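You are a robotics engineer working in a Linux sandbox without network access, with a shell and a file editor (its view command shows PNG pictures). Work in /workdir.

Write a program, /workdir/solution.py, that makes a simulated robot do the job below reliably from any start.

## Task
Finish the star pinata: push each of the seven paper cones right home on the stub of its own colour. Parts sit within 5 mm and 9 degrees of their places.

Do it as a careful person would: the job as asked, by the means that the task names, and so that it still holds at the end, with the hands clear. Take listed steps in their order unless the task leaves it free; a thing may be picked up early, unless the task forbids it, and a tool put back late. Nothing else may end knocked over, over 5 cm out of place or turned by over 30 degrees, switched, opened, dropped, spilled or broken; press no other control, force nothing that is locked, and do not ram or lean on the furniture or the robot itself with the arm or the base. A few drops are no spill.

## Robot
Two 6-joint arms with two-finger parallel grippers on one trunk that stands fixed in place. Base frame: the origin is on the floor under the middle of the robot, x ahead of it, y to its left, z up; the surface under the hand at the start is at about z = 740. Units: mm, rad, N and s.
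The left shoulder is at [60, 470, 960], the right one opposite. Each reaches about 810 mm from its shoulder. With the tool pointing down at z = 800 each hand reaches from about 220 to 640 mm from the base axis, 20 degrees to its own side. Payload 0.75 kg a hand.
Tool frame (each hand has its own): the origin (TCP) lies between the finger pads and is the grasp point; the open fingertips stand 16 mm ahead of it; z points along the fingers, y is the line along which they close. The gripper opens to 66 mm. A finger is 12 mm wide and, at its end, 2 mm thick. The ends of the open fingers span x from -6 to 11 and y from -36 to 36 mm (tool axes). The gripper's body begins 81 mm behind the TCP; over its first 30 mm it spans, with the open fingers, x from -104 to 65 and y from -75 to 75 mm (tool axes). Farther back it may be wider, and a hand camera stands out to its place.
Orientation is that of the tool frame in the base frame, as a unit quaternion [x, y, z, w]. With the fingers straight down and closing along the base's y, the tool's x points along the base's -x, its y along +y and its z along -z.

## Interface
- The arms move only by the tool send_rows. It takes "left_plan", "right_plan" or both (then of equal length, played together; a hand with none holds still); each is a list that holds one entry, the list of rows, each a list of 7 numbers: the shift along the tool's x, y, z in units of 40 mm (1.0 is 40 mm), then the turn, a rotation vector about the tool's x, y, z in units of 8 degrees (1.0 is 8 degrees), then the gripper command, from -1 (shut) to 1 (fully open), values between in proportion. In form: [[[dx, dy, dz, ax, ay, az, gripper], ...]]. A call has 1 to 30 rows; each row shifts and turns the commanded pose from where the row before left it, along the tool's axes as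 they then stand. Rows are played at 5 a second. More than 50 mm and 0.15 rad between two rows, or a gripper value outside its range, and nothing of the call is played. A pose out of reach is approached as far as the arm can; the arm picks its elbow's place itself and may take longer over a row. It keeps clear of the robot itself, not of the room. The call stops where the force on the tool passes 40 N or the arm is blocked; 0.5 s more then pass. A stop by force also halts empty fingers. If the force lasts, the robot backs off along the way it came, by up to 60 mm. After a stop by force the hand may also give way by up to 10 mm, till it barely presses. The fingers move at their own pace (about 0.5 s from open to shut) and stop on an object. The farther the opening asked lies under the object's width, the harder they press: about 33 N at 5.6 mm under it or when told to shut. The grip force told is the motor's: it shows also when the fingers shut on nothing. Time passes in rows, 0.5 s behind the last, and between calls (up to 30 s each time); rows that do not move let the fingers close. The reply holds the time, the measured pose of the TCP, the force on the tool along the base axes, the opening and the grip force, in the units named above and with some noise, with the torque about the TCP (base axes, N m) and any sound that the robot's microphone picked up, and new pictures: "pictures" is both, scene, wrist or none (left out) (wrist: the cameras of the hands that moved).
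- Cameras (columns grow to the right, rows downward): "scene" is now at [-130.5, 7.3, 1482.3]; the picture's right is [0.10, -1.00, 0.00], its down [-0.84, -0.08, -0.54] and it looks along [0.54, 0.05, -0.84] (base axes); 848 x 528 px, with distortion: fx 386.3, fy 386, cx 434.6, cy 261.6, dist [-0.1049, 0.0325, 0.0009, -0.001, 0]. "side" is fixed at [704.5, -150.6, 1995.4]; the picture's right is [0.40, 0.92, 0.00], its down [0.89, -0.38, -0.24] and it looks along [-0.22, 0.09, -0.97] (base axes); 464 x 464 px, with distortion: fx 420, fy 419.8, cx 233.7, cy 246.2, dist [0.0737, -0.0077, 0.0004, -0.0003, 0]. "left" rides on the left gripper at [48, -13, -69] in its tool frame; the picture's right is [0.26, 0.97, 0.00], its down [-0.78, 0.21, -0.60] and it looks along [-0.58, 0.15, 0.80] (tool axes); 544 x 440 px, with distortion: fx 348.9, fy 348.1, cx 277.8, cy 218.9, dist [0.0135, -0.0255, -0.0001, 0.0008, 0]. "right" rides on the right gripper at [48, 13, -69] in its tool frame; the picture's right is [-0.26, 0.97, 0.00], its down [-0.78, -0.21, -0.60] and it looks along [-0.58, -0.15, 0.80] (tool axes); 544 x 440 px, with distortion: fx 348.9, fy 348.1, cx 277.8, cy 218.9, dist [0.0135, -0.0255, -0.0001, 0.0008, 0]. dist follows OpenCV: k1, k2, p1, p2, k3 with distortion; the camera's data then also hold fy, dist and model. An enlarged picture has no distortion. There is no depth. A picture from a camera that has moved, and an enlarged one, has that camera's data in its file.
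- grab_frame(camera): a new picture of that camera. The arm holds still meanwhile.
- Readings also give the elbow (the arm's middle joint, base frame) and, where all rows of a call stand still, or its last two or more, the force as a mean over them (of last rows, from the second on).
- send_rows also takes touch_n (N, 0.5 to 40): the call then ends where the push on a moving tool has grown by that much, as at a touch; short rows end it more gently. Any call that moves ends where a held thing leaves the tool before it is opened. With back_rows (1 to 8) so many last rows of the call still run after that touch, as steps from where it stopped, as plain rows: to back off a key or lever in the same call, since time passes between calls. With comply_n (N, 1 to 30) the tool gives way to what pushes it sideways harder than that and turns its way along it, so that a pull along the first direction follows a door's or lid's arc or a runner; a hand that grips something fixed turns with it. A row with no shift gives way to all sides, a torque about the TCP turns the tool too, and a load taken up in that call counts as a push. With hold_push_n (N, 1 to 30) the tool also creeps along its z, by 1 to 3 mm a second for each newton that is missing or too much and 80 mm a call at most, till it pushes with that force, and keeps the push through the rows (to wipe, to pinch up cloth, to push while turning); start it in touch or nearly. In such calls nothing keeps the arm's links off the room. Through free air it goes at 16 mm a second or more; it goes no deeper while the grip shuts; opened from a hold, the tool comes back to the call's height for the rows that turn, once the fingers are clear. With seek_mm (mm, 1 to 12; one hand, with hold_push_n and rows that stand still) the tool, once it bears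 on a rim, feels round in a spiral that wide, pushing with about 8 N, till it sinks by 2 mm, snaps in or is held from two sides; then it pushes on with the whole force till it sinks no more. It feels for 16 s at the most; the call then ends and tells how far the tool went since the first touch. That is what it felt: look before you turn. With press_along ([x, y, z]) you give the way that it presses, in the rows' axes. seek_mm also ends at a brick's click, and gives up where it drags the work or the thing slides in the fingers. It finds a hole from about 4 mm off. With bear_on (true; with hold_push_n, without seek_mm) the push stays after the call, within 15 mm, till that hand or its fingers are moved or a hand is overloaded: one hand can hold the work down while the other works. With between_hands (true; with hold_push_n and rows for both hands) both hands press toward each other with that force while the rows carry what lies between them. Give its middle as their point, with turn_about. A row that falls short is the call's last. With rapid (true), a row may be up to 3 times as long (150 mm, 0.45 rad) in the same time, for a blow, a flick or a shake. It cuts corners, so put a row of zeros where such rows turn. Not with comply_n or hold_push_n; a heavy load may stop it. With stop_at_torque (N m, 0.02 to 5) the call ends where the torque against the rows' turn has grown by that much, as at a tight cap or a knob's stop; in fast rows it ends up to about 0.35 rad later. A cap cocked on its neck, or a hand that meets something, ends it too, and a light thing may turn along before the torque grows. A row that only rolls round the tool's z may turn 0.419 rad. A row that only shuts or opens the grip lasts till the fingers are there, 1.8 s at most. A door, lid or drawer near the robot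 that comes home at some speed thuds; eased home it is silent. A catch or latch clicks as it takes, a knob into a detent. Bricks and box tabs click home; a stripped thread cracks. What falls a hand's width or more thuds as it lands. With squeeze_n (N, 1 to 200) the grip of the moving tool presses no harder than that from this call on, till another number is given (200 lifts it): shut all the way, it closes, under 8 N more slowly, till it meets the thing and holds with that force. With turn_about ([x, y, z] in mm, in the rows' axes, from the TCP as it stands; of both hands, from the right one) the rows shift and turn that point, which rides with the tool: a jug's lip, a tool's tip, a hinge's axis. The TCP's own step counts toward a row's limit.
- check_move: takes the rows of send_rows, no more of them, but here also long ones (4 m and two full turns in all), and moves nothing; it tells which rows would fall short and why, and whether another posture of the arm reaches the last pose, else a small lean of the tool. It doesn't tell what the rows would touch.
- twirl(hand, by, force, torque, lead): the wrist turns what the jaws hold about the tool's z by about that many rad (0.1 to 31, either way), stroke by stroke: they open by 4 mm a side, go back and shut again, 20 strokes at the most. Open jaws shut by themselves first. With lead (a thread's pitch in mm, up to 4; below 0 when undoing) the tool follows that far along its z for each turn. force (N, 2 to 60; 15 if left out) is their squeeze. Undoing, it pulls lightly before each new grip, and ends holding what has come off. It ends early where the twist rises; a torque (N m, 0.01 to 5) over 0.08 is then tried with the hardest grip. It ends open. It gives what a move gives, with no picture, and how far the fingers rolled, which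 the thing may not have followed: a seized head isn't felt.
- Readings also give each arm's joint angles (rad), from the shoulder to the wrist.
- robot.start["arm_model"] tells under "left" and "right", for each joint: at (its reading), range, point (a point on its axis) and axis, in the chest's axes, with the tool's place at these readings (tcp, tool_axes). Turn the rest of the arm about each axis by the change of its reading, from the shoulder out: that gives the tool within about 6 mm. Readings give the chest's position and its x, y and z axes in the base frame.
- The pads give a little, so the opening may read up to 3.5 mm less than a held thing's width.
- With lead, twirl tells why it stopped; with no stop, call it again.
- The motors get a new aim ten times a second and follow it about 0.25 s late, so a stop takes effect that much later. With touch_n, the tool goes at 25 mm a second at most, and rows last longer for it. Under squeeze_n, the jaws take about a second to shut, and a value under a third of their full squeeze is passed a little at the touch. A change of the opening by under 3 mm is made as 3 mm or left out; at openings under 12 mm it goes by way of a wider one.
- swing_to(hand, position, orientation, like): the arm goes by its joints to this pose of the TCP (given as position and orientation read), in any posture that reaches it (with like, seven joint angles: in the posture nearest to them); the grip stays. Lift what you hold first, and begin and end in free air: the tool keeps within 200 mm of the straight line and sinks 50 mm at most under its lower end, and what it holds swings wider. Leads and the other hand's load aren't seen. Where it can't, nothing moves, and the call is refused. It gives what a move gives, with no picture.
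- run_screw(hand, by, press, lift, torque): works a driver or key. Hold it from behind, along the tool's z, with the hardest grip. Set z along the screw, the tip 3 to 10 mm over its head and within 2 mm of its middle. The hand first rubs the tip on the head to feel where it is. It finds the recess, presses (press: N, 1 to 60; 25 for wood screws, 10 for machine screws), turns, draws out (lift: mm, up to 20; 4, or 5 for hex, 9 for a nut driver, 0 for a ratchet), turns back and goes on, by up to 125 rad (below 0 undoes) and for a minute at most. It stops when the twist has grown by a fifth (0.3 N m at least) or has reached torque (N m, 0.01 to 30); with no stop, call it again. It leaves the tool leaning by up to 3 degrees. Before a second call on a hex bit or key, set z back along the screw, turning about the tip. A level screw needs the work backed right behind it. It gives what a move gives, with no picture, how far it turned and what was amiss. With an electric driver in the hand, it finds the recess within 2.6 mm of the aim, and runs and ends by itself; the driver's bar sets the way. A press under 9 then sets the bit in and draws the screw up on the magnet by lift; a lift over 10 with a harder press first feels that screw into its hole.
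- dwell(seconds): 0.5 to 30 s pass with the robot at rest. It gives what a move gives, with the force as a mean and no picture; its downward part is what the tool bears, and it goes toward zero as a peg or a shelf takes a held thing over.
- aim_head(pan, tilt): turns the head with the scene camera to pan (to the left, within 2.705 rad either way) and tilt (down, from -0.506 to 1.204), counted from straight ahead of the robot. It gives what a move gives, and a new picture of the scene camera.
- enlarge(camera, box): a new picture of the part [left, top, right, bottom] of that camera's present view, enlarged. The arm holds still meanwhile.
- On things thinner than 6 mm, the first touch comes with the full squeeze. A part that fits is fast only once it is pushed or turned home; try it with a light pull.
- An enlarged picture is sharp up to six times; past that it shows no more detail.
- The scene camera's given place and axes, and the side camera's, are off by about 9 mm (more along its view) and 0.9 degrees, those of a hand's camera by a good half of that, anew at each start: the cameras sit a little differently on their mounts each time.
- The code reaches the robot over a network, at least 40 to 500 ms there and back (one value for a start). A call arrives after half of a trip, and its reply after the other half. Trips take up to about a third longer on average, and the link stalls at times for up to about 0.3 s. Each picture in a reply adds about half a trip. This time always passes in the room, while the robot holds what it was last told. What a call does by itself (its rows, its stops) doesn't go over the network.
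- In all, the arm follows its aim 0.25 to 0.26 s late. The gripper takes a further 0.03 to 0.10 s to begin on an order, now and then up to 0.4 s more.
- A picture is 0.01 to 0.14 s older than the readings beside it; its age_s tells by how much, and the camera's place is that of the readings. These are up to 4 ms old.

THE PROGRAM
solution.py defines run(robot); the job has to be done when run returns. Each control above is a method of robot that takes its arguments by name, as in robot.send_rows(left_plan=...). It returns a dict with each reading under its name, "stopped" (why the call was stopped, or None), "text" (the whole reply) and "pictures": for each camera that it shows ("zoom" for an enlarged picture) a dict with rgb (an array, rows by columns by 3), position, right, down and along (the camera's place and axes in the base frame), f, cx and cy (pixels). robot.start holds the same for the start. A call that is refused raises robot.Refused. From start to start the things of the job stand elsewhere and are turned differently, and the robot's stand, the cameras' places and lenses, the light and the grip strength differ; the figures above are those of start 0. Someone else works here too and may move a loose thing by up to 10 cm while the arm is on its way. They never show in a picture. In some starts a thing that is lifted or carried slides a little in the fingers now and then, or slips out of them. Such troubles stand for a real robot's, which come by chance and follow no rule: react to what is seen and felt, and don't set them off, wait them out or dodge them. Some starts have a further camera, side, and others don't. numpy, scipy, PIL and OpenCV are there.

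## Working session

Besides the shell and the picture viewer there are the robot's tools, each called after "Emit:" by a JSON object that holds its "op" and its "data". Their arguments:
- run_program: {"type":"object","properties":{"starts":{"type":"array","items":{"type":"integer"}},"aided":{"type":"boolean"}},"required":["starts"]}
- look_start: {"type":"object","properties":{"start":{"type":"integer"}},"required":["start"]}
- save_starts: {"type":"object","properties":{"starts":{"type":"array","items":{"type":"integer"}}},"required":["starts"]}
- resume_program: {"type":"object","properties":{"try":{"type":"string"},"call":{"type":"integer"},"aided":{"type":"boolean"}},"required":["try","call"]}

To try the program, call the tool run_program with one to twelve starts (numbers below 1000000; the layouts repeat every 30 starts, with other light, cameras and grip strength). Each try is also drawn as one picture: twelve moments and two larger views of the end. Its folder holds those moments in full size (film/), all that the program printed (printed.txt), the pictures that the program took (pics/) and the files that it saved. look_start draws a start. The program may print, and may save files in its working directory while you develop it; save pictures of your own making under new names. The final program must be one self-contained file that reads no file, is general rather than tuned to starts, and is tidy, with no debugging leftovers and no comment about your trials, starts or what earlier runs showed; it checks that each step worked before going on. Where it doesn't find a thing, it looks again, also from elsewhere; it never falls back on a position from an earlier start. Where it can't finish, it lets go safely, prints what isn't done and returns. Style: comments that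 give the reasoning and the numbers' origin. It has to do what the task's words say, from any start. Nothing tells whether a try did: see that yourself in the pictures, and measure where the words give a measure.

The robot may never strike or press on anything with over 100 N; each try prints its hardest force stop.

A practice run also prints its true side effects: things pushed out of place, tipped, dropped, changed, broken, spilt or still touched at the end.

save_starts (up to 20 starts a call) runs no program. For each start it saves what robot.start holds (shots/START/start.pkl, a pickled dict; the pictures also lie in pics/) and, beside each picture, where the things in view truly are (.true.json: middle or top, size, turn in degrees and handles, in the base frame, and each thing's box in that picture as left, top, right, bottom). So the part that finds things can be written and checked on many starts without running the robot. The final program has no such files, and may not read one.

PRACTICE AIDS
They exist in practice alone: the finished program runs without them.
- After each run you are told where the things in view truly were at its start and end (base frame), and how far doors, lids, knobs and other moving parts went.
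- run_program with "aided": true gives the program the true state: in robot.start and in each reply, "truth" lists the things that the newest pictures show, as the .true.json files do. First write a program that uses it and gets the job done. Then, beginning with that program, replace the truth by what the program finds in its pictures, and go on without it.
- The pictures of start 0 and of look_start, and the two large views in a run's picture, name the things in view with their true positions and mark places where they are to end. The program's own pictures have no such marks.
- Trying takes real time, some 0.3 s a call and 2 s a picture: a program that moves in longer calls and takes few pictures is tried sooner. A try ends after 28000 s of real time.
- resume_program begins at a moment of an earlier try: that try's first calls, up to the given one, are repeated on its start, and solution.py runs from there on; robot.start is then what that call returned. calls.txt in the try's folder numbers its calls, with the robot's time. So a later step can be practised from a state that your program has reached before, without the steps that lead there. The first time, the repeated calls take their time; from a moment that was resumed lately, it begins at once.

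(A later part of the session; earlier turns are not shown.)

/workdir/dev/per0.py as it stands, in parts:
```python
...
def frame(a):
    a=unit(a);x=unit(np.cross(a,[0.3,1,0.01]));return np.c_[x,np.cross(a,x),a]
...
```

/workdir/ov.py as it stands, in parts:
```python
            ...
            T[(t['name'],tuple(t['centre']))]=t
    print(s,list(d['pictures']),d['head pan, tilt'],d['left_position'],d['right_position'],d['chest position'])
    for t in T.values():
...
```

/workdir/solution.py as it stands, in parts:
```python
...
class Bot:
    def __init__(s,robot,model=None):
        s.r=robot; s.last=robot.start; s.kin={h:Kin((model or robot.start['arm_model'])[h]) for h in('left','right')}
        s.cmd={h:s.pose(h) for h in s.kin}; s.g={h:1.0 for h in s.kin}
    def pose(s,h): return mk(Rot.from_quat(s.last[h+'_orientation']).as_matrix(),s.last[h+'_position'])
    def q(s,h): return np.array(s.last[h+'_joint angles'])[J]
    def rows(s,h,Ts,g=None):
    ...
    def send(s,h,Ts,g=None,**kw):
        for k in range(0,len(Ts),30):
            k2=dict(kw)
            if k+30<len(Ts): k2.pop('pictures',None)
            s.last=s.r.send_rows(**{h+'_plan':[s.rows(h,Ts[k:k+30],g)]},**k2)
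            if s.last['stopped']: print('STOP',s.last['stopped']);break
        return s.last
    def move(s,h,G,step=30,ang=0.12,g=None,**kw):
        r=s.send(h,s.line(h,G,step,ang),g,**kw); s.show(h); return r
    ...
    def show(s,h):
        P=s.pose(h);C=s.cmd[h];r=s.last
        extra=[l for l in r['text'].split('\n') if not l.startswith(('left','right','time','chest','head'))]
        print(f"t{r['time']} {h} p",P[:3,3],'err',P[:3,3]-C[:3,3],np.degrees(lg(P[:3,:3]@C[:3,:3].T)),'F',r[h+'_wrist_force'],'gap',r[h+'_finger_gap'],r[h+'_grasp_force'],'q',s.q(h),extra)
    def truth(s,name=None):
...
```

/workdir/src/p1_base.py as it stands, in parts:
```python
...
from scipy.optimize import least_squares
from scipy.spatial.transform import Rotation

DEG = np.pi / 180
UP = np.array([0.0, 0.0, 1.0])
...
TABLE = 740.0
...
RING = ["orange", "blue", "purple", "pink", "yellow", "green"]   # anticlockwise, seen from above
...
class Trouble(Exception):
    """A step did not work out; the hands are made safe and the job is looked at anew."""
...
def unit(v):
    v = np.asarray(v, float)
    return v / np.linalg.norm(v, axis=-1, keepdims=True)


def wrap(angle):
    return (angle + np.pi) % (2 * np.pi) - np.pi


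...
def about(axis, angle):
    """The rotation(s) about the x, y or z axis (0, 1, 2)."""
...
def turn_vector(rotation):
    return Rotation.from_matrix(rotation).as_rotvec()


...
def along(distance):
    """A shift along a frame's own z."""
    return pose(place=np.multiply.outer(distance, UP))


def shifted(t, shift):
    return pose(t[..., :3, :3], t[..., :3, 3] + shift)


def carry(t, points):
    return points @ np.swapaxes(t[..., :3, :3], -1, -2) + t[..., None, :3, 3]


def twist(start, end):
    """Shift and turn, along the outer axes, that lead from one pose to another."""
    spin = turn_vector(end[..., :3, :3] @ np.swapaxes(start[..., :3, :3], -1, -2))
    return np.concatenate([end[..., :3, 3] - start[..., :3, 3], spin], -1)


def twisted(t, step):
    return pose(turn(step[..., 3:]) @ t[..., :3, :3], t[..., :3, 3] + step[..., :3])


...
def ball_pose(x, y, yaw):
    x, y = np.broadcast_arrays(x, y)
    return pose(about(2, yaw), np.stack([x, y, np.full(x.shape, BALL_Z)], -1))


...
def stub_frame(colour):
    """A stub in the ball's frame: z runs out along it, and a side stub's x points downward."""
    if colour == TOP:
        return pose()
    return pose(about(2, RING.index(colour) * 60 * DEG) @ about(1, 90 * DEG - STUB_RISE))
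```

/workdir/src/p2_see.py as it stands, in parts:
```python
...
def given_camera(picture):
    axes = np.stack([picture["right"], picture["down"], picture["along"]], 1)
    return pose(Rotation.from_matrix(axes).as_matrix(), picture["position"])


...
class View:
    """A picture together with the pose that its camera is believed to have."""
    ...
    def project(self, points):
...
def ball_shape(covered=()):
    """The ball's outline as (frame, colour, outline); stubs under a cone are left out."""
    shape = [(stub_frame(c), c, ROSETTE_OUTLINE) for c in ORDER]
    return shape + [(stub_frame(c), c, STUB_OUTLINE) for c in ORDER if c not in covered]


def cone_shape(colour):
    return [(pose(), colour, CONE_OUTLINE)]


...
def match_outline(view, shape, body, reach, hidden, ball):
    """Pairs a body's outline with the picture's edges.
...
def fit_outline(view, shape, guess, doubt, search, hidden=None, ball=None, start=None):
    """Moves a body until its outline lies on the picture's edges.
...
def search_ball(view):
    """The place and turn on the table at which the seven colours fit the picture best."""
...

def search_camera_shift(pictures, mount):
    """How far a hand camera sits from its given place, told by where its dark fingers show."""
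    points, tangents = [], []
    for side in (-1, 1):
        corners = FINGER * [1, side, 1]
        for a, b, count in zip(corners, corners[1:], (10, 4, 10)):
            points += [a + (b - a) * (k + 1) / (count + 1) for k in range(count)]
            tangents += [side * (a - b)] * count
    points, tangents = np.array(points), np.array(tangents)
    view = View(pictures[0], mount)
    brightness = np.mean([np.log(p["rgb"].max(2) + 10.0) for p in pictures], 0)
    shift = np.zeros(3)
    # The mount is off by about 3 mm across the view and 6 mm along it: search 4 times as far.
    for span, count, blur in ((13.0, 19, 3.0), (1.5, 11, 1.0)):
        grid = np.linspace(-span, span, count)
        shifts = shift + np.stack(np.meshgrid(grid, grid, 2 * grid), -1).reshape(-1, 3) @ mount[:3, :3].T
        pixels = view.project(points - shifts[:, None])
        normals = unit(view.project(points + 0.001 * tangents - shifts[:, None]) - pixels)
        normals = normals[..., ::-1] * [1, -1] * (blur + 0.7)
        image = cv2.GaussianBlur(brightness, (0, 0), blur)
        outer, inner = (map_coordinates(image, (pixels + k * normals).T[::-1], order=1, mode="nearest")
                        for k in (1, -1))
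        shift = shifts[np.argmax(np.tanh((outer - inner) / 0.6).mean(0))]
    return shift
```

View /workdir/pics/m.png

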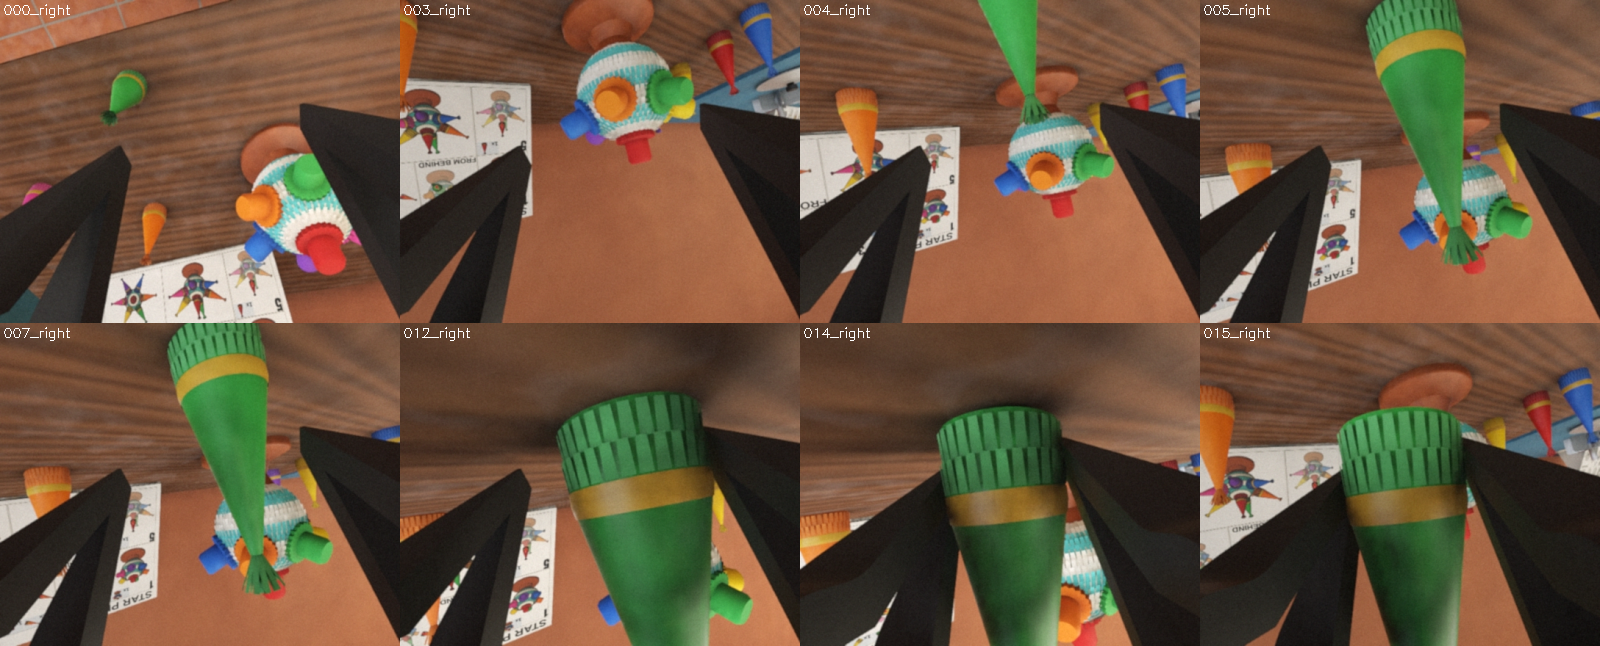

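```bash
cd /workdir && cat > src/p3_arm.py <<'EOF'
# ------------------------------------------------------------------------------------------------
# The arms. Lengths and joint ranges are those of the robot's arm model; at zero readings an arm
# points straight up, and its joints turn about z, y, y, z, y, z.
# ------------------------------------------------------------------------------------------------
UPPER_ARM = np.array([59.6, 0.0, 300.0])
FOREARM = 300.0
HAND = 199.7
CRANK = np.arctan2(UPPER_ARM[0], UPPER_ARM[2])
LOWEST = np.array([-3.054, -1.815, 0.035, -3.054, -1.833, -3.054])
HIGHEST = np.array([3.054, 1.222, 3.107, 3.054, 2.199, 3.054])
OPEN = 66.0

# How far the joints' zeros, and an arm's base as the scene camera sees it, may fairly be off.
ERROR_SCALE = np.r_[np.full(6, 2 * DEG), np.full(3, 5.0), np.full(3, 0.7 * DEG)]


def links(joints):
    """The elbow, the wrist and the tool's pose, counted from the shoulder."""
    q = np.moveaxis(joints, -1, 0)
    upper = about(2, q[0]) @ about(1, q[1])
    fore = upper @ about(1, q[2])
    tool = fore @ about(2, q[3]) @ about(1, q[4]) @ about(2, q[5])
    elbow = upper @ UPPER_ARM
    wrist = elbow + fore[..., 2] * FOREARM
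    return elbow, wrist, pose(tool, wrist + tool[..., 2] * HAND)


def postures(tool):
    """Both sets of joints that reach a pose; out of reach, the elbow comes out straight."""
    x, y, z = np.moveaxis(tool[..., :3, 3] - HAND * tool[..., :3, 2], -1, 0)
    upper = np.linalg.norm(UPPER_ARM)
    bend = np.arccos(np.clip((x * x + y * y + z * z - upper ** 2 - FOREARM ** 2)
                             / (2 * upper * FOREARM), -1, 1))
    waist = np.arctan2(y, x)
    shoulder = (np.arctan2(np.hypot(x, y), z) - CRANK
                - np.arctan2(FOREARM * np.sin(bend), upper + FOREARM * np.cos(bend)))
    elbow = bend + CRANK
    r = np.swapaxes(about(2, waist) @ about(1, shoulder + elbow), -1, -2) @ tool[..., :3, :3]
    roll, spin = np.arctan2(r[..., 1, 2], r[..., 0, 2]), np.arctan2(r[..., 2, 1], -r[..., 2, 0])
    pitch = np.arccos(np.clip(r[..., 2, 2], -1, 1))
    return np.stack([np.stack([waist, shoulder, elbow, roll, pitch, spin], -1),
                     np.stack([waist, shoulder, elbow, wrap(roll + np.pi), -pitch, wrap(spin + np.pi)], -1)])


def nearest(options, joints):
    return options[np.argmin(np.abs(options - joints).sum(-1))]


def between(start, end, count):
    """Even steps from one pose to another, without the first and with the last."""
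    return twisted(start, np.outer(np.arange(1, count + 1) / count, twist(start, end)))


class Link:
    """The line to the robot; it keeps the latest reply."""

    def __init__(self, robot):
        self.robot = robot
        self.reply = robot.start

    def call(self, control, **arguments):
        try:
            self.reply = getattr(self.robot, control)(**arguments)
        except self.robot.Refused as refusal:
            raise Trouble(f"{control} was refused: {refusal}") from None
        return self.reply

    def picture(self, camera):
        return self.call("grab_frame", camera=camera)["pictures"][camera]


class Arm:
    """One arm. "Joints" are readings; a "hand" is the pose that the tool is believed to have."""

    def __init__(self, link, name):
        self.link, self.name = link, name
        self.side = 1 if name == "left" else -1
        start = link.robot.start
        place = np.add(start["chest position"], start["arm_model"][name]["point"][1])
        self.shoulder = pose(place=place)
        self.mount = inv(self.reading) @ given_camera(start["pictures"][name])
        self.errors = np.zeros(12)
        self.sightings = []
        self.opening = OPEN
        self.held = None                 # a held cone's pose in the tool's frame
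        self.resume()

    def resume(self):
        """Goes on from where the arm stands, as after a stop."""
        self.aim = self.reading
        self.goal = self.joints
        self.bias = np.zeros(6)

    def read(self, what):
        return self.link.reply[f"{self.name}_{what}"]

    @property
    def reading(self):
        return pose(Rotation.from_quat(self.read("orientation")).as_matrix(), self.read("position"))

    @property
    def joints(self):
        # The left arm counts its three rolling joints the other way round.
        told = np.delete(self.read("joint angles"), 2) * np.where([1, 0, 0, 1, 0, 1], -self.side, 1)
        if abs(told[4]) < 0.1:
            return told
        return nearest(postures(inv(self.shoulder) @ self.reading), told)

    def frames(self, joints, errors=None):
        """The elbow, the wrist and the hand in the room."""
        errors = self.errors if errors is None else errors
        base = twisted(self.shoulder, errors[6:])
        elbow, wrist, tool = links(joints + errors[:6])
        return elbow @ base[:3, :3].T + base[:3, 3], wrist @ base[:3, :3].T + base[:3, 3], base @ tool

    @property
    def hand(self):
        return self.frames(self.joints)[2]

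    def postures(self, hands):
        return postures(inv(twisted(self.shoulder, self.errors[6:])) @ hands) - self.errors[:6]

    def look(self):
        picture = self.link.picture(self.name)
        return View(picture, self.hand @ self.mount)

    def learn(self, view, seen, known, noise):
        """Refits the arm's errors, so that things show to its camera where they are known to be.

        `noise` is how far the two poses may differ all the same (mm and degrees).
        """
        self.sightings.append((self.joints, self.mount @ inv(view.camera) @ seen, known,
                               np.asarray(noise, float) * [1, 1, 1, DEG, DEG, DEG]))
        joints, offsets, places, noises = (np.array(column) for column in zip(*self.sightings))

        def misses(scaled):
            miss = twist(places, self.frames(joints, scaled * ERROR_SCALE)[2] @ offsets) / noises
            # A sighting that fits badly as a whole loses its weight.
            miss /= (1 + (miss ** 2).sum(1, keepdims=True) / 25) ** 0.25
            return np.r_[miss.ravel(), scaled]
        self.errors = least_squares(misses, self.errors / ERROR_SCALE).x * ERROR_SCALE

    def play(self, path, **options):
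        """Plays one row for each set of joints. Tells whether all were played."""
        for first in range(0, len(path), 30):
            part = np.asarray(path[first:first + 30])
            aims = self.shoulder @ links(part + self.bias)[2]
            steps = inv(np.concatenate([self.aim[None], aims[:-1]])) @ aims
            rows = np.c_[steps[:, :3, 3] / 40, turn_vector(steps[:, :3, :3]) / (8 * DEG),
                         np.full(len(steps), 2 * self.opening / OPEN - 1)]
            reply = self.link.call("send_rows", **{f"{self.name}_plan": [rows.tolist()]}, **options)
            self.aim, self.goal = aims[-1], part[-1]
            if reply["stopped"]:
                self.resume()
                return False
        return True

    def follow(self, corners, stride=32.0):
        """Goes through these sets of joints, at `stride` mm a row at most."""
        path = []
        for start, end in zip([self.goal] + list(corners), corners):
            fine = np.linspace(start, end, 200)
            tools = links(fine)[2]
            steps = twist(tools[:-1], tools[1:])
            # A row may turn by 0.15 rad; 0.12 leaves room for the bias.
            rows = np.maximum(np.linalg.norm(steps[:, :3], axis=1) / stride, np.maximum(
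                np.linalg.norm(steps[:, 3:], axis=1), np.abs(end - start).max() / 199) / 0.12)
            # The first and the last three rows are slower, so that nothing is jolted.
            done = np.r_[0, np.cumsum(rows)]
            rows /= np.clip((np.minimum(done, done[-1] - done)[:-1] + 0.7) / 2.5, 0, 1)
            done = np.r_[0, np.cumsum(rows)]
            marks = np.linspace(0, done[-1], int(done[-1]) + 2)[1:]
            path += list(start + np.interp(marks, done, np.linspace(0, 1, 200))[:, None] * (end - start))
        if not self.play(path):
            raise Trouble(f"the {self.name} arm was stopped: {self.link.reply['stopped']}")

    def line(self, hands, stride=10.0, **options):
        """Goes through these poses on straight lines, at `stride` mm a row at most."""
        path, joints = [], self.goal
        for start, end in zip([self.frames(joints)[2]] + list(hands), hands):
            step = twist(start, end)
            count = int(max(np.linalg.norm(step[:3]), 160 * np.linalg.norm(step[3:])) / stride) + 1
            for hand in between(start, end, count):
                joints = nearest(self.postures(hand), joints)
                path.append(joints)
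        if not self.play(path, **options):
            raise Trouble(f"the {self.name} arm was stopped: {self.link.reply['stopped']}")

    def correct(self, gain=1.0):
        """Friction leaves each joint up to a degree behind; aiming that much farther makes it up."""
        self.bias = np.clip(self.bias + gain * (self.goal - self.joints), -3.5 * DEG, 3.5 * DEG)

    def settle(self, hand, within, stride=10.0):
        """Goes straight to a pose and corrects until it is within so many mm."""
        self.line([hand], stride)
        for _ in range(8):
            miss = twist(self.hand, hand)
            # A degree counts like a millimetre.
            if max(np.linalg.norm(miss[:3]), np.linalg.norm(miss[3:]) / DEG) < within:
                break
            self.correct(0.8)
            self.line([hand])

    def grip(self, opening, **options):
        """Sets the fingers and waits for them; gives the gap that they reach."""
        self.opening = opening
        self.play([self.goal] * 4, **options)
        return self.read("finger_gap")


EOF
cat > dev/hook.py <<'EOF'

# ---------------- dev hooks (not in final) ----------------
import pickle
np.set_printoptions(precision=1,suppress=True,linewidth=220)
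NAMES='pink yellow green orange blue purple red'.split()
def show(arm,tag=''):
    r=arm.link.reply;g=arm.frames(arm.goal)[2];e=twist(g,arm.hand)
    extra=[l for l in r['text'].split('\n') if not l.startswith(('left','right','time','chest','head'))]
    print(f"{tag} t{r['time']} {arm.name} p",arm.hand[:3,3],'err',e[:3],e[3:]/DEG,'bias',arm.bias/DEG,'F',arm.read('wrist_force'),'gap',arm.read('finger_gap'),arm.read('grasp_force'),extra)
def truth(link,name):
    return [t for t in link.reply.get('truth') or [] if t['name']==name]
def draw(view,name,bodies):
    im=np.ascontiguousarray(view.rgb[:,:,::-1]).astype(np.uint8);im=cv2.resize(im,None,fx=1.5,fy=1.5)
    for shape,body,hidden,ball in bodies:
        P,N,o,f,n=match_outline(view,shape,body,4,hidden,ball)
        for u,ok in zip(view.project(P),f):
            cv2.circle(im,tuple(int(x) for x in np.round((u+.5)*1.5-.5)),1,(255,255,255) if ok else (255,255,0),-1)
    cv2.imwrite(name+'.jpg',im)
EOF
cat > dev/x1.py <<'EOF'
def pick_pose(cone,az,th=47*DEG):
    return cone@pose(about(2,az))@along(15)@pose(about(1,np.pi-th))@pose(place=[-3.5,0,-4])
def run(robot):
    link=Link(robot);L,R=Arm(link,'left'),Arm(link,'right')
    T=robot.start['truth'];tb=[t for t in T if t['name']=='pinata ball'][0]
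    ball=ball_pose(*tb['centre'][:2],(tb['yaw']+180)*DEG)
    pics={a.name:[robot.start['pictures'][a.name]] for a in(L,R)}
    for a in(L,R):
        park=pose(about(2,0)@about(1,np.pi),[360,a.side*560,1100])
        a.follow([nearest(a.postures(park),a.goal)])
        pics[a.name].append(link.picture(a.name))
        s=search_camera_shift(pics[a.name],a.mount);a.mount=shifted(a.mount,s);print(a.name,'shift',s)
    link.call('aim_head',pan=-0.05,tilt=0.78)
    cones={n:pose(place=t['centre'][:2]+[TABLE]) for n,t in zip(NAMES,truth(link,'paper cone'))}
    print({n:c[:2,3] for n,c in cones.items()})
    a=L
    az0=np.arctan2(*(ball[:2,3]-a.shoulder[:2,3])[::-1])
    for k,(daz,th,back) in enumerate([(0,20,170),(0.6,40,150),(-0.6,5,130)]):
        H=pose(place=ball[:3,3])@pose(about(2,az0+daz))@pose(about(1,np.pi-(th+30)*DEG))@along(-back-30)@pose(about(1,25*DEG))
        a.follow([nearest(a.postures(H),a.goal)]);v=a.look()
        B0,sc=search_ball(v) if k==0 else (ball,0)
        B,sh=fit_outline(v,ball_shape(),ball,[25,25,25,5,5,5],25 if k==0 else 12,ball='self',start=B0)
        d=twist(ball,B);print('view',sc,sh,d[:3],d[3:]/DEG);draw(v,f'cal{k}',[(ball_shape(),B,None,B)])
        a.learn(v,B,ball,[1.5,1.5,1.5,.5,.5,1]);print('errors',a.errors[:6]/DEG,a.errors[6:9],a.errors[9:]/DEG)
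    c=cones['red'];az=np.arctan2(*(c[:2,3]-a.shoulder[:2,3])[::-1])
    az=AZ(az)
    G=pick_pose(c,az);back=np.array([-np.cos(az),-np.sin(az),0])
    hover=shifted(G,75*back+150*UP)@pose(about(1,25*DEG))
    print(a.postures(hover),a.postures(G))
    a.follow([nearest(a.postures(shifted(hover,120*UP)),a.goal),nearest(a.postures(hover),a.goal)]);show(a,'hover')
    for k,(bk,up) in enumerate([(55,30),(25,15),(0,0)]):
        v=a.look();C,sh=fit_outline(v,cone_shape('red'),c,[10,10,4,1.5,1.5,1],15 if k==0 else 6);d=twist(c,C);print('cone',sh,d[:3],d[3:]/DEG);draw(v,f'cone{k}',[(cone_shape('red'),C,None,None)])
        c=pose(place=C[:3,3])
        a.settle(shifted(pick_pose(c,az),bk*back+up*UP),1.0 if k==2 else 2);show(a,'go')
    v=a.look();C,sh=fit_outline(v,cone_shape('red'),c,[4,4,4,1.5,1.5,1],4);d=twist(c,C);print('cone',sh,d[:3],d[3:]/DEG);draw(v,'cone3',[(cone_shape('red'),C,None,None)])
    pickle.dump((a.errors,a.mount),open('state.pkl','wb'))
    for n in(3,5,7,9,11,13,15,17,19,21,24,28):
        a.grip(0,squeeze_n=n);show(a,f'sq{n}');a.play([a.goal]*4);show(a,f'sq{n}')
        if n in(5,11):
            v=a.look();C,sh=fit_outline(v,cone_shape('red'),c,[4,4,4,5,5,1],4);d=twist(c,C);print('cone',sh,d[:3],d[3:]/DEG,truth(link,'paper cone'));draw(v,f'held{n}',[(cone_shape('red'),C,None,None)])
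AZ=lambda az:az
EOF
cat > dev/build.sh <<'EOF'
#!/bin/bash
# build.sh extra files... -> solution.py
cd /workdir; cat src/p*.py "$@" > solution.py; python3 -c "import ast;ast.parse(open('solution.py').read())"
EOF
chmod +x dev/build.sh; printf '\n\n' >> src/p2_see.py; dev/build.sh dev/hook.py dev/x1.py
```

```text
(no output)
```

Emit:
{"op": "run_program", "data": {"starts": [0], "aided": true}}

```text
start 0: the program crashed; ended at 17 s after 7 calls; force stops 0; side effects: none; picture: runs/008_start0/film.png
truly, at the start (base frame, mm): pinata ball middle [594.0, 38.0, 849.0], turned -35.0 degrees; paper cone middle [387.0, -481.0, 801.0], turned 62.0 degrees; paper cone middle [355.0, 394.0, 801.0], turned 96.0 degrees; paper cone middle [383.0, -262.0, 801.0], turned -17.0 degrees; paper cone middle [495.0, -402.0, 801.0], turned -62.0 degrees; paper cone middle [355.0, 242.0, 801.0], turned -142.0 degrees; paper cone middle [419.0, 466.0, 801.0], turned 43.0 degrees; paper cone middle [365.0, 123.0, 801.0], turned 105.0 degrees
truly, at the end (base frame, mm): pinata ball middle [594.0, 38.0, 849.0], turned -35.0 degrees; paper cone middle [387.0, -481.0, 801.0], turned 62.0 degrees; paper cone middle [355.0, 394.0, 801.0], turned 96.0 degrees; paper cone middle [383.0, -262.0, 801.0], turned -17.0 degrees; paper cone middle [495.0, -402.0, 801.0], turned -62.0 degrees; paper cone middle [355.0, 242.0, 801.0], turned -142.0 degrees; paper cone middle [419.0, 466.0, 801.0], turned 43.0 degrees; paper cone middle [365.0, 123.0, 801.0], turned 105.0 degrees
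left shift [-4.  -2.5 12. ]
right shift [-3.6  0.6  6.8]
{'pink': array([ 387., -481.]), 'yellow': array([355., 394.]), 'green': array([ 383., -262.]), 'orange': array([ 495., -402.]), 'blue': array([355., 242.]), 'purple': array([419., 466.]), 'red': array([365., 123.])}
Traceback (most recent call last):
  File "solution.py", line 745, in run
    a.follow([nearest(a.postures(H),a.goal)]);v=a.look()
                                                ~~~~~~^^
  File "solution.py", line 622, in look
    return View(picture, self.hand @ self.mount)
                         ^^^^^^^^^
  File "solution.py", line 615, in hand
    return self.frames(self.joints)[2]
                       ^^^^^^^^^^^
  File "solution.py", line 601, in joints
    told = np.delete(self.read("joint angles"), 2) * np.where([1, 0, 0, 1, 0, 1], -self.side, 1)
                     ~~~~~~~~~^^^^^^^^^^^^^^^^
  File "solution.py", line 592, in read
    return self.link.reply[f"{self.name}_{what}"]
           ~~~~~~~~~~~~~~~^^^^^^^^^^^^^^^^^^^^^^^
KeyError: 'left_joint angles'
```

```bash
cd /workdir && python3 - <<'EOF'
s=open('src/p3_arm.py').read()
s=s.replace('''        try:
            self.reply = getattr(self.robot, control)(**arguments)
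        except self.robot.Refused as refusal:
            raise Trouble(f"{control} was refused: {refusal}") from None
        return self.reply
''','''        try:
            reply = getattr(self.robot, control)(**arguments)
        except self.robot.Refused as refusal:
            raise Trouble(f"{control} was refused: {refusal}") from None
        self.reply = {**self.reply, **reply}
        return reply
''')
s=s.replace('''        picture = self.link.picture(self.name)
        return View(picture, self.hand @ self.mount)
''','''        self.play([self.goal], pictures="wrist")
        return View(self.link.reply["pictures"][self.name], self.hand @ self.mount)
''')
open('src/p3_arm.py','w').write(s)
EOF
dev/build.sh dev/hook.py dev/x1.py
```

```text
(no output)
```

Emit:
{"op": "run_program", "data": {"starts": [0], "aided": true}}

```text
start 0: the program crashed; ended at 47 s after 18 calls; force stops 1, the hardest at 40 N; side effects: pinata blue is still touched; picture: runs/009_start0/film.png
truly, at the start (base frame, mm): pinata ball middle [594.0, 38.0, 849.0], turned -35.0 degrees; paper cone middle [387.0, -481.0, 801.0], turned 62.0 degrees; paper cone middle [355.0, 394.0, 801.0], turned 96.0 degrees; paper cone middle [383.0, -262.0, 801.0], turned -17.0 degrees; paper cone middle [495.0, -402.0, 801.0], turned -62.0 degrees; paper cone middle [355.0, 242.0, 801.0], turned -142.0 degrees; paper cone middle [419.0, 466.0, 801.0], turned 43.0 degrees; paper cone middle [365.0, 123.0, 801.0], turned 105.0 degrees
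truly, at the end (base frame, mm): pinata ball middle [594.0, 38.0, 849.0], turned -35.0 degrees; paper cone middle [387.0, -481.0, 801.0], turned 62.0 degrees; paper cone middle [355.0, 394.0, 801.0], turned 96.0 degrees; paper cone middle [383.0, -262.0, 801.0], turned -17.0 degrees; paper cone middle [495.0, -402.0, 801.0], turned -62.0 degrees; paper cone middle [357.0, 240.0, 800.0], turned -145.0 degrees; paper cone middle [419.0, 466.0, 801.0], turned 43.0 degrees; paper cone middle [365.0, 123.0, 801.0], turned 105.0 degrees
left shift [-4.  -2.5 12. ]
right shift [-3.6  0.6  6.8]
{'pink': array([ 387., -481.]), 'yellow': array([355., 394.]), 'green': array([ 383., -262.]), 'orange': array([ 495., -402.]), 'blue': array([355., 242.]), 'purple': array([419., 466.]), 'red': array([365., 123.])}
view 5.05526876449585 0.5791090629800307 [ 0.5 -6.5  5.9] [-0.6 -2.  -1.5]
errors [ 0.4  0.4 -0.4 -0.4  1.7 -0.8] [ 1.7 -1.6  2.1] [0.  0.1 0.1]
view 0 0.5798165137614679 [0.5 2.3 1.7] [ 0.3 -0.4 -0. ]
errors [ 0.4  0.2 -0.1 -0.4  1.3 -0.8] [ 1.6 -2.1  2.9] [0.  0.3 0.1]
view 0 0.6569767441860465 [ 1.5 -1.7 -0. ] [-0.6  0.5 -0.1]
errors [ 0.4  0.2 -0.6 -0.4  1.4 -0.8] [ 0.2 -1.1  2.5] [0.3 0.4 0.1]
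[[-0.9 -0.   2.2  0.   0.6  0. ]
 [-0.9 -0.   2.2 -3.1 -0.6 -3.1]] [[-0.9  0.6  2.2 -3.1  0.5 -3.1]
 [-0.9  0.6  2.2  0.  -0.5  0. ]]
hover t36.7 left p [317.4 179.4 915.8] err [ 2.2 -0.3  5.5] [-0.1 -0.6  0. ] bias [0. 0. 0. 0. 0. 0.] F [0.8, -0.6, 2.9] gap 66.0 0.1 []
cone 0.9310344827586207 [ 0.5 -3.3  0.1] [-0.4 -0.2  0. ]
Traceback (most recent call last):
  File "solution.py", line 760, in run
    a.settle(shifted(pick_pose(c,az),bk*back+up*UP),1.0 if k==2 else 2);show(a,'go')
    ~~~~~~~~^^^^^^^^^^^^^^^^^^^^^^^^^^^^^^^^^^^^^^^^^^^^^^^^^^^^^^^^^^^
  File "solution.py", line 700, in settle
    self.line([hand])
    ~~~~~~~~~^^^^^^^^
  File "solution.py", line 685, in line
    raise Trouble(f"the {self.name} arm was stopped: {self.link.reply['stopped']}")
<run_path>.Trouble: the left arm was stopped: stopped in row 1 (left hand): the force on the tool passed its limit at 40 N (the readings are from after the stop); the commanded pose is now the measured one
```

```bash
cd /workdir && cat > src/p4_plan.py <<'EOF'
# ------------------------------------------------------------------------------------------------
# Room to move. Arms and things are strings of beads: rows of x, y, z and radius.
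# ------------------------------------------------------------------------------------------------
# One finger (y counts from its pad), then the gripper's rail, its two cameras and its motor.
FINGER_BEADS = np.array([[3.5, 1, 10, 7], [3.5, 4, -5, 9], [3.5, 6, -22, 13], [-6.5, 9, -42, 12],
                         [13.5, 9, -42, 12], [-12.5, 11, -64, 13], [19.5, 11, -64, 13]])
GRIPPER_BEADS = np.array([[0, y, -100, 31] for y in (-54, -18, 18, 54)] + [
    [-79, 0, -107, 28], [-45, 0, -120, 20], [53, -10, -77, 17], [53, 10, -77, 17],
    [0, 0, -140, 35], [0, 0, -175, 34], [0, 0, -200, 36]], float)
CONE_BEADS = np.array([[0, 0, s, r] for s, r in ((11, 24), (32, 21), (55, 16), (75, 11), (93, 8), (112, 12))], float)
BALL_BEADS = np.array([[0, 0, 0, 70]] + [[*stub_frame(c)[:3, 2] * 86, 19] for c in RING]
                      + [[*about(2, k * 45 * DEG)[:, 0] * 48 - 112 * UP, 20] for k in range(8)], float)
TOP_BEAD = np.array([[0, 0, 86, 19]], float)
BASE_BEADS = np.array([[60, y, 880, 70] for y in (-470, 470)], float)
PLATFORM_EDGE, PLATFORM_TOP = 178.0, 833.0      # the robot's own deck


def placed(frame, beads):
    points = carry(frame, beads[:, :3])
    return np.concatenate([points, np.broadcast_to(beads[:, 3:], points.shape[:-1] + (1,))], -1)


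def arm_beads(arm, joints, opening, load=None):
    """`load` are the beads of a held thing, in the tool's frame."""
    elbow, wrist, hand = arm.frames(joints)
    finger = FINGER_BEADS + [0, opening / 2, 0, 0]
    beads = [finger, finger * [1, -1, 1, 1], GRIPPER_BEADS] + ([] if load is None else [load])
    shoulder = arm.shoulder[:3, 3]
    limbs = np.stack([shoulder + (elbow - shoulder) * k for k in (0.6, 0.8)]
                     + [elbow + (wrist - elbow) * k / 6 for k in range(6)], -2)
    limbs = np.concatenate([limbs, np.full(limbs.shape[:-1] + (1,), 42.0)], -1)
    return np.concatenate([placed(hand, np.vstack(beads)), limbs], -2)


class Room:
    """What an arm has to keep clear of."""

    def __init__(self, beads, leaflet):
        self.beads = np.vstack([BASE_BEADS] + beads)
        self.leaflet = leaflet

    def plus(self, beads):
        return Room([self.beads[len(BASE_BEADS):], beads.reshape(-1, 4)], self.leaflet)

    def clearance(self, beads):
        """The least gap between each string of beads and the room (mm)."""
        points, radii = beads[..., :3], beads[..., 3]
        x, y, z = np.moveaxis(points, -1, 0)
        # Fingertips have to come near the table to take a cone, so it counts as 20 mm lower.
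        gaps = [z - (TABLE - 20), np.maximum(x - PLATFORM_EDGE, z - PLATFORM_TOP),
                np.maximum(740 - np.abs(y), z - 1000)]         # other furniture stands at the sides
        if self.leaflet is not None:
            box, half = self.leaflet
            gaps.append(np.linalg.norm(np.maximum(np.abs((points - box[:3, 3]) @ box[:3, :3]) - half, 0), axis=-1))
        others = cdist(points.reshape(-1, 3), self.beads[:, :3]) - self.beads[:, 3]
        gaps.append(others.min(1).reshape(radii.shape))
        return (np.min(gaps, 0) - radii).min(-1)


def ease(joints):
    """How far a posture is from joint limits and from a straight elbow or wrist, in mm's worth."""
    wrist = np.abs(joints[..., 4])
    return np.min([150 * (np.minimum(joints - LOWEST, HIGHEST - joints).min(-1) - 0.08),
                   80 * (joints[..., 2] - CRANK - 0.3), 120 * (wrist - 0.15), 120 * (1.95 - wrist)], 0)


def rate(arm, hands, room, opening, load=None):
    """Rates ways of moving, each a series of nearby poses, in both postures of the wrist.

    Gives the joints, and for each pose its ease or clearance, whichever is less; below zero from
    where a joint would have to jump.
    """
    joints = arm.postures(hands)
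    marks = ease(joints)
    marks[..., 1:][np.abs(np.diff(joints, axis=-2)).max(-1) > 0.7] = -99
    worth = np.minimum.accumulate(marks, -1) > 0
    marks[worth] = np.minimum(marks[worth], room.clearance(arm_beads(arm, joints[worth], opening, load)))
    return joints, marks


def route(arm, goal, room, load=None):
    """Corners of a short and roomy way for the joints, from where they are to a goal."""
    start, dice = arm.goal, np.random.default_rng(0)
    ends = room.clearance(arm_beads(arm, np.stack([start, goal]), arm.opening, load))
    best = (np.inf, None)
    for attempt in range(250):
        # Corners lie near the straight way, with the shoulder raised; later ones stray farther.
        corners = start + np.sort(dice.uniform(-0.3, 1.3, 2)).clip(0, 1)[:, None] * (goal - start)
        if attempt:
            corners += dice.normal(size=(2, 6)) * [0.2, 0.1, 0.25, 0.4, 0.4, 0.4] * min(attempt / 60, 2)
            corners[:, 1] -= dice.uniform(0, 0.6)
        corners = np.vstack([start, np.clip(corners, LOWEST + 0.1, HIGHEST - [0.1, 0.1, 0.3, 0.1, 0.3, 0.1]), goal])
        corners[1:3, 2] = np.maximum(corners[1:3, 2], CRANK + 0.3)
        # Lengths count the reach that each joint swings, in mm.
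        lengths = np.linalg.norm(np.diff(corners, axis=0) * [450, 450, 400, 150, 200, 120], axis=1)
        path = np.vstack([np.linspace(a, b, int(length / 15) + 2) for a, b, length in zip(corners, corners[1:], lengths)])
        gaps = room.clearance(arm_beads(arm, path, arm.opening, load))
        if not attempt and gaps.min() > min(35, ends.min() - 1):
            return [goal]
        cost = lengths.sum() + (np.maximum(40 - gaps, 0) ** 2).sum() / 2
        if gaps.min() > min(12, ends.min() - 2) and cost < best[0]:
            best = (cost, list(corners[1:]))
        if attempt >= 50 and best[1]:
            return best[1]
    raise Trouble(f"no free way for the {arm.name} arm")


# ------------------------------------------------------------------------------------------------
# Grips. The fingers' middle plane lies at x = 3.5 in the tool's frame.
# ------------------------------------------------------------------------------------------------
def cone_grip(spin, slant=47 * DEG):
    """The hand on a cone's collar, in the cone's frame.

    At this slant the tassel just clears the gripper's body and the hand's camera the table, while
    the camera looks past the cone's mouth at the stub.
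    """
    return pose(about(2, spin)) @ along(16) @ pose(about(1, np.pi - slant)) @ pose(place=[-3.5, 0, -4])


def ball_grip(spin, lean):
    """The hand on the top stub, in the ball's frame, with the fingertips just over the rosette."""
    return pose(about(2, spin)) @ along(91) @ pose(about(1, np.pi - lean)) @ pose(place=[-3.5, 0, 0])


def backed(hand, back, up):
    """A pose so far behind, on the level, and so far above a hand."""
    away = hand[..., :3, 1, None][..., 0] @ about(2, 90 * DEG).T
    return shifted(hand, unit(away * [1, 1, 0]) * back + UP * up)


EOF
sed -i 's/^from scipy.spatial.transform import Rotation/from scipy.spatial.distance import cdist\nfrom scipy.spatial.transform import Rotation/' src/p1_base.py
cat > dev/x2.py <<'EOF'
def setup(robot):
    link=Link(robot);L,R=Arm(link,'left'),Arm(link,'right')
    T=robot.start['truth'];tb=[t for t in T if t['name']=='pinata ball'][0]
    ball=ball_pose(*tb['centre'][:2],(tb['yaw']+180)*DEG)
    pics={a.name:[robot.start['pictures'][a.name]] for a in(L,R)}
    for a in(L,R):
        park=pose(about(2,0)@about(1,np.pi),[360,a.side*560,1100])
        a.follow([nearest(a.postures(park),a.goal)])
        pics[a.name].append(link.picture(a.name))
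        s=search_camera_shift(pics[a.name],a.mount);a.mount=shifted(a.mount,s);print(a.name,'shift',s)
    link.call('aim_head',pan=-0.05,tilt=0.78)
    cones={n:pose(place=t['centre'][:2]+[TABLE]) for n,t in zip(NAMES,truth(link,'paper cone'))}
    return link,L,R,ball,cones
def calib(a,ball):
    az0=np.arctan2(*(ball[:2,3]-a.shoulder[:2,3])[::-1])
    for k,(daz,th,back) in enumerate([(0,20,170),(0.6,40,150),(-0.6,5,130)]):
        H=pose(place=ball[:3,3])@pose(about(2,az0+daz))@pose(about(1,np.pi-(th+30)*DEG))@along(-back-30)@pose(about(1,25*DEG))
        a.follow([nearest(a.postures(H),a.goal)]);v=a.look()
        B0,sc=search_ball(v) if k==0 else (ball,0)
        B,sh=fit_outline(v,ball_shape(),ball,[25,25,25,5,5,5],25 if k==0 else 12,ball='self',start=B0)
        d=twist(ball,B);print('view',sc,sh,d[:3],d[3:]/DEG);draw(v,f'cal{a.name}{k}',[(ball_shape(),B,None,B)])
        a.learn(v,B,ball,[1.5,1.5,1.5,.5,.5,1]);print('errors',a.errors[:6]/DEG,a.errors[6:9],a.errors[9:]/DEG)
def mkroom(ball,cones,skip=None,top=True):
    return Room([placed(ball,BALL_BEADS)]+([placed(ball,TOP_BEAD)] if top else [])+[placed(c,CONE_BEADS) for n,c in cones.items() if n!=skip],None)
def approach(a,name,ball,cones):
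    c=cones[name];room=mkroom(ball,cones,name)
    spins=np.arange(0,360,10)*DEG;G=c@cone_grip(spins)
    seq=np.stack([backed(G,55,30),backed(G,25,15),G,backed(G,0,50),backed(G,0,100),backed(G,0,150)],1)
    J,m=rate(a,seq,room,OPEN);m=m.min(-1);b,i=np.unravel_index(np.argmax(m),m.shape);print('best',m.max(),spins[i]/DEG,J[b,i,2])
    hover=backed(G[i],75,150)@pose(about(1,25*DEG))
    a.follow(route(a,nearest(a.postures(hover),J[b,i,0]),mkroom(ball,cones)));show(a,'hover')
    for k,(bk,up) in enumerate([(55,30),(25,15),(0,0)]):
        v=a.look();C,sh=fit_outline(v,cone_shape(name),c,[10,10,4,1.5,1.5,1],15 if k==0 else 6);d=twist(c,C);print('cone',sh,d[:3],d[3:]/DEG);draw(v,f'{name}{k}',[(cone_shape(name),C,None,None)])
        c=pose(place=C[:3,3]);H=backed(c@cone_grip(spins[i]),bk,up)
        if k==0:a.follow(route(a,nearest(a.postures(H),J[b,i,0]),mkroom(ball,cones)))
        a.settle(H,1.0 if k==2 else 2);show(a,'go')
    v=a.look();C,sh=fit_outline(v,cone_shape(name),c,[4,4,4,1.5,1.5,1],4);d=twist(c,C);print('cone',sh,d[:3],d[3:]/DEG);draw(v,name+'3',[(cone_shape(name),C,None,None)])
    return c
EOF
cat > dev/x3.py <<'EOF'
def run(robot):
    link,L,R,ball,cones=setup(robot);a=L;calib(a,ball)
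    c=approach(a,'red',ball,cones)
    for n in(3,5,7,9,11,13,15,17,19,21,24,28):
        a.grip(0,squeeze_n=n);show(a,f'sq{n}');a.play([a.goal]*4);show(a,f'sq{n}')
        if n in(5,11):
            v=a.look();C,sh=fit_outline(v,cone_shape('red'),c,[4,4,4,5,5,1],4);d=twist(c,C);print('cone',sh,d[:3],d[3:]/DEG,truth(link,'paper cone'));draw(v,f'held{n}',[(cone_shape('red'),C,None,None)])
EOF
dev/build.sh dev/hook.py dev/x2.py dev/x3.py; python3 - <<'EOF'
exec(open('/workdir/solution.py').read())
G=cone_grip(0.);print(G,backed(G,55,30))
EOF
```

```text
[[-0.7  0.   0.7 -0.5]
 [ 0.   1.   0.   0. ]
 [-0.7  0.  -0.7 21.3]
 [ 0.   0.   0.   1. ]] [[ -0.7   0.    0.7 -55.5]
 [  0.    1.    0.    0. ]
 [ -0.7   0.   -0.7  51.3]
 [  0.    0.    0.    1. ]]
```

Emit:
{"op": "run_program", "data": {"starts": [0], "aided": true}}

```text
start 0: the program ran to its end; ended at 108 s after 58 calls; force stops 0; side effects: pinata red broken; pinata red is still touched; picture: runs/010_start0/film.png
truly, at the start (base frame, mm): pinata ball middle [594.0, 38.0, 849.0], turned -35.0 degrees; paper cone middle [387.0, -481.0, 801.0], turned 62.0 degrees; paper cone middle [355.0, 394.0, 801.0], turned 96.0 degrees; paper cone middle [383.0, -262.0, 801.0], turned -17.0 degrees; paper cone middle [495.0, -402.0, 801.0], turned -62.0 degrees; paper cone middle [355.0, 242.0, 801.0], turned -142.0 degrees; paper cone middle [419.0, 466.0, 801.0], turned 43.0 degrees; paper cone middle [365.0, 123.0, 801.0], turned 105.0 degrees
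truly, at the end (base frame, mm): pinata ball middle [594.0, 38.0, 849.0], turned -35.0 degrees; paper cone middle [387.0, -481.0, 801.0], turned 62.0 degrees; paper cone middle [355.0, 394.0, 801.0], turned 96.0 degrees; paper cone middle [383.0, -262.0, 801.0], turned -17.0 degrees; paper cone middle [495.0, -402.0, 801.0], turned -62.0 degrees; paper cone middle [355.0, 242.0, 801.0], turned -142.0 degrees; paper cone middle [419.0, 466.0, 801.0], turned 43.0 degrees; paper cone middle [363.0, 124.0, 801.0], turned 105.0 degrees
{'name': 'paper cone', 'centre': [355.0, 242.0, 801.0], 'size': [45.0, 45.0, 121.0], 'yaw': -142.0, 'tilt': 0, 'foot_top_z': [740.0, 861.0]}, {'name': 'paper cone', 'centre': [419.0, 466.0, 801.0], 'size': [45.0, 45.0, 121.0], 'yaw': 43.0, 'tilt': 0, 'foot_top_z': [740.0, 861.0]}, {'name': 'paper cone', 'centre': [363.0, 124.0, 801.0], 'size': [45.0, 45.0, 121.0], 'yaw': 105.0, 'tilt': 0, 'foot_top_z': [740.0, 861.0]}]
sq13 t85.7 left p [361.9 125.6 759.2] err [-0.6  1.2 -1.5] [0.5 0.2 0.1] bias [-0.3  0.2  0.3 -0.1  0.1 -0.2] F [1.5, -3.3, 3.4] gap 42.5 12.7 []
sq13 t87.5 left p [361.9 125.6 759.2] err [-0.6  1.2 -1.5] [0.5 0.2 0.1] bias [-0.3  0.2  0.3 -0.1  0.1 -0.2] F [0.9, -3.3, 2.5] gap 42.5 12.7 []
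sq15 t89.2 left p [361.9 125.6 759.2] err [-0.6  1.2 -1.5] [0.5 0.2 0.1] bias [-0.3  0.2  0.3 -0.1  0.1 -0.2] F [0.6, -1.7, 2.2] gap 42.5 12.2 []
sq15 t90.9 left p [361.9 125.6 759.2] err [-0.6  1.2 -1.5] [0.6 0.1 0. ] bias [-0.3  0.2  0.3 -0.1  0.1 -0.2] F [0.6, -2.0, 2.4] gap 42.5 12.6 []
sq17 t92.6 left p [361.9 125.7 759.2] err [-0.6  1.3 -1.5] [0.6 0.1 0. ] bias [-0.3  0.2  0.3 -0.1  0.1 -0.2] F [0.1, 2.1, 1.0] gap 42.2 16.4 []
sq17 t94.3 left p [361.9 125.7 759.2] err [-0.6  1.3 -1.5] [0.6 0.1 0. ] bias [-0.3  0.2  0.3 -0.1  0.1 -0.2] F [-1.0, 1.6, 2.0] gap 42.2 15.9 []
sq19 t96.0 left p [361.9 125.6 759.1] err [-0.6  1.2 -1.6] [0.6 0.1 0. ] bias [-0.3  0.2  0.3 -0.1  0.1 -0.2] F [0.2, -2.6, 3.4] gap 41.5 17.9 []
sq19 t97.7 left p [361.9 125.6 759.1] err [-0.6  1.2 -1.6] [0.6 0.1 0. ] bias [-0.3  0.2  0.3 -0.1  0.1 -0.2] F [0.4, -2.9, 3.3] gap 41.5 17.6 []
sq21 t99.4 left p [361.9 125.6 759.2] err [-0.5  1.2 -1.5] [ 0.6  0.1 -0.1] bias [-0.3  0.2  0.3 -0.1  0.1 -0.2] F [0.9, -2.8, 2.7] gap 41.5 17.0 []
sq21 t101.1 left p [361.9 125.7 759.2] err [-0.5  1.3 -1.5] [ 0.6  0.1 -0.1] bias [-0.3  0.2  0.3 -0.1  0.1 -0.2] F [0.4, -3.1, 1.7] gap 41.5 17.6 []
sq24 t102.8 left p [361.9 125.7 759.2] err [-0.5  1.3 -1.5] [ 0.6  0.1 -0.1] bias [-0.3  0.2  0.3 -0.1  0.1 -0.2] F [1.7, -2.4, 1.4] gap 41.5 17.3 []
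sq24 t104.5 left p [361.9 125.7 759.1] err [-0.5  1.3 -1.6] [ 0.6  0.1 -0.1] bias [-0.3  0.2  0.3 -0.1  0.1 -0.2] F [1.3, -2.2, 2.3] gap 41.5 17.9 []
sq28 t106.3 left p [361.9 125.7 759.1] err [-0.6  1.3 -1.6] [0.7 0.2 0. ] bias [-0.3  0.2  0.3 -0.1  0.1 -0.2] F [0.2, -3.4, 3.5] gap 38.6 22.0 ['heard: crack']
sq28 t108.0 left p [361.9 125.7 759.1] err [-0.5  1.3 -1.6] [ 0.5  0.1 -0.2] bias [-0.3  0.2  0.3 -0.1  0.1 -0.2] F [1.3, -2.3, 3.7] gap 38.4 22.4 []
```

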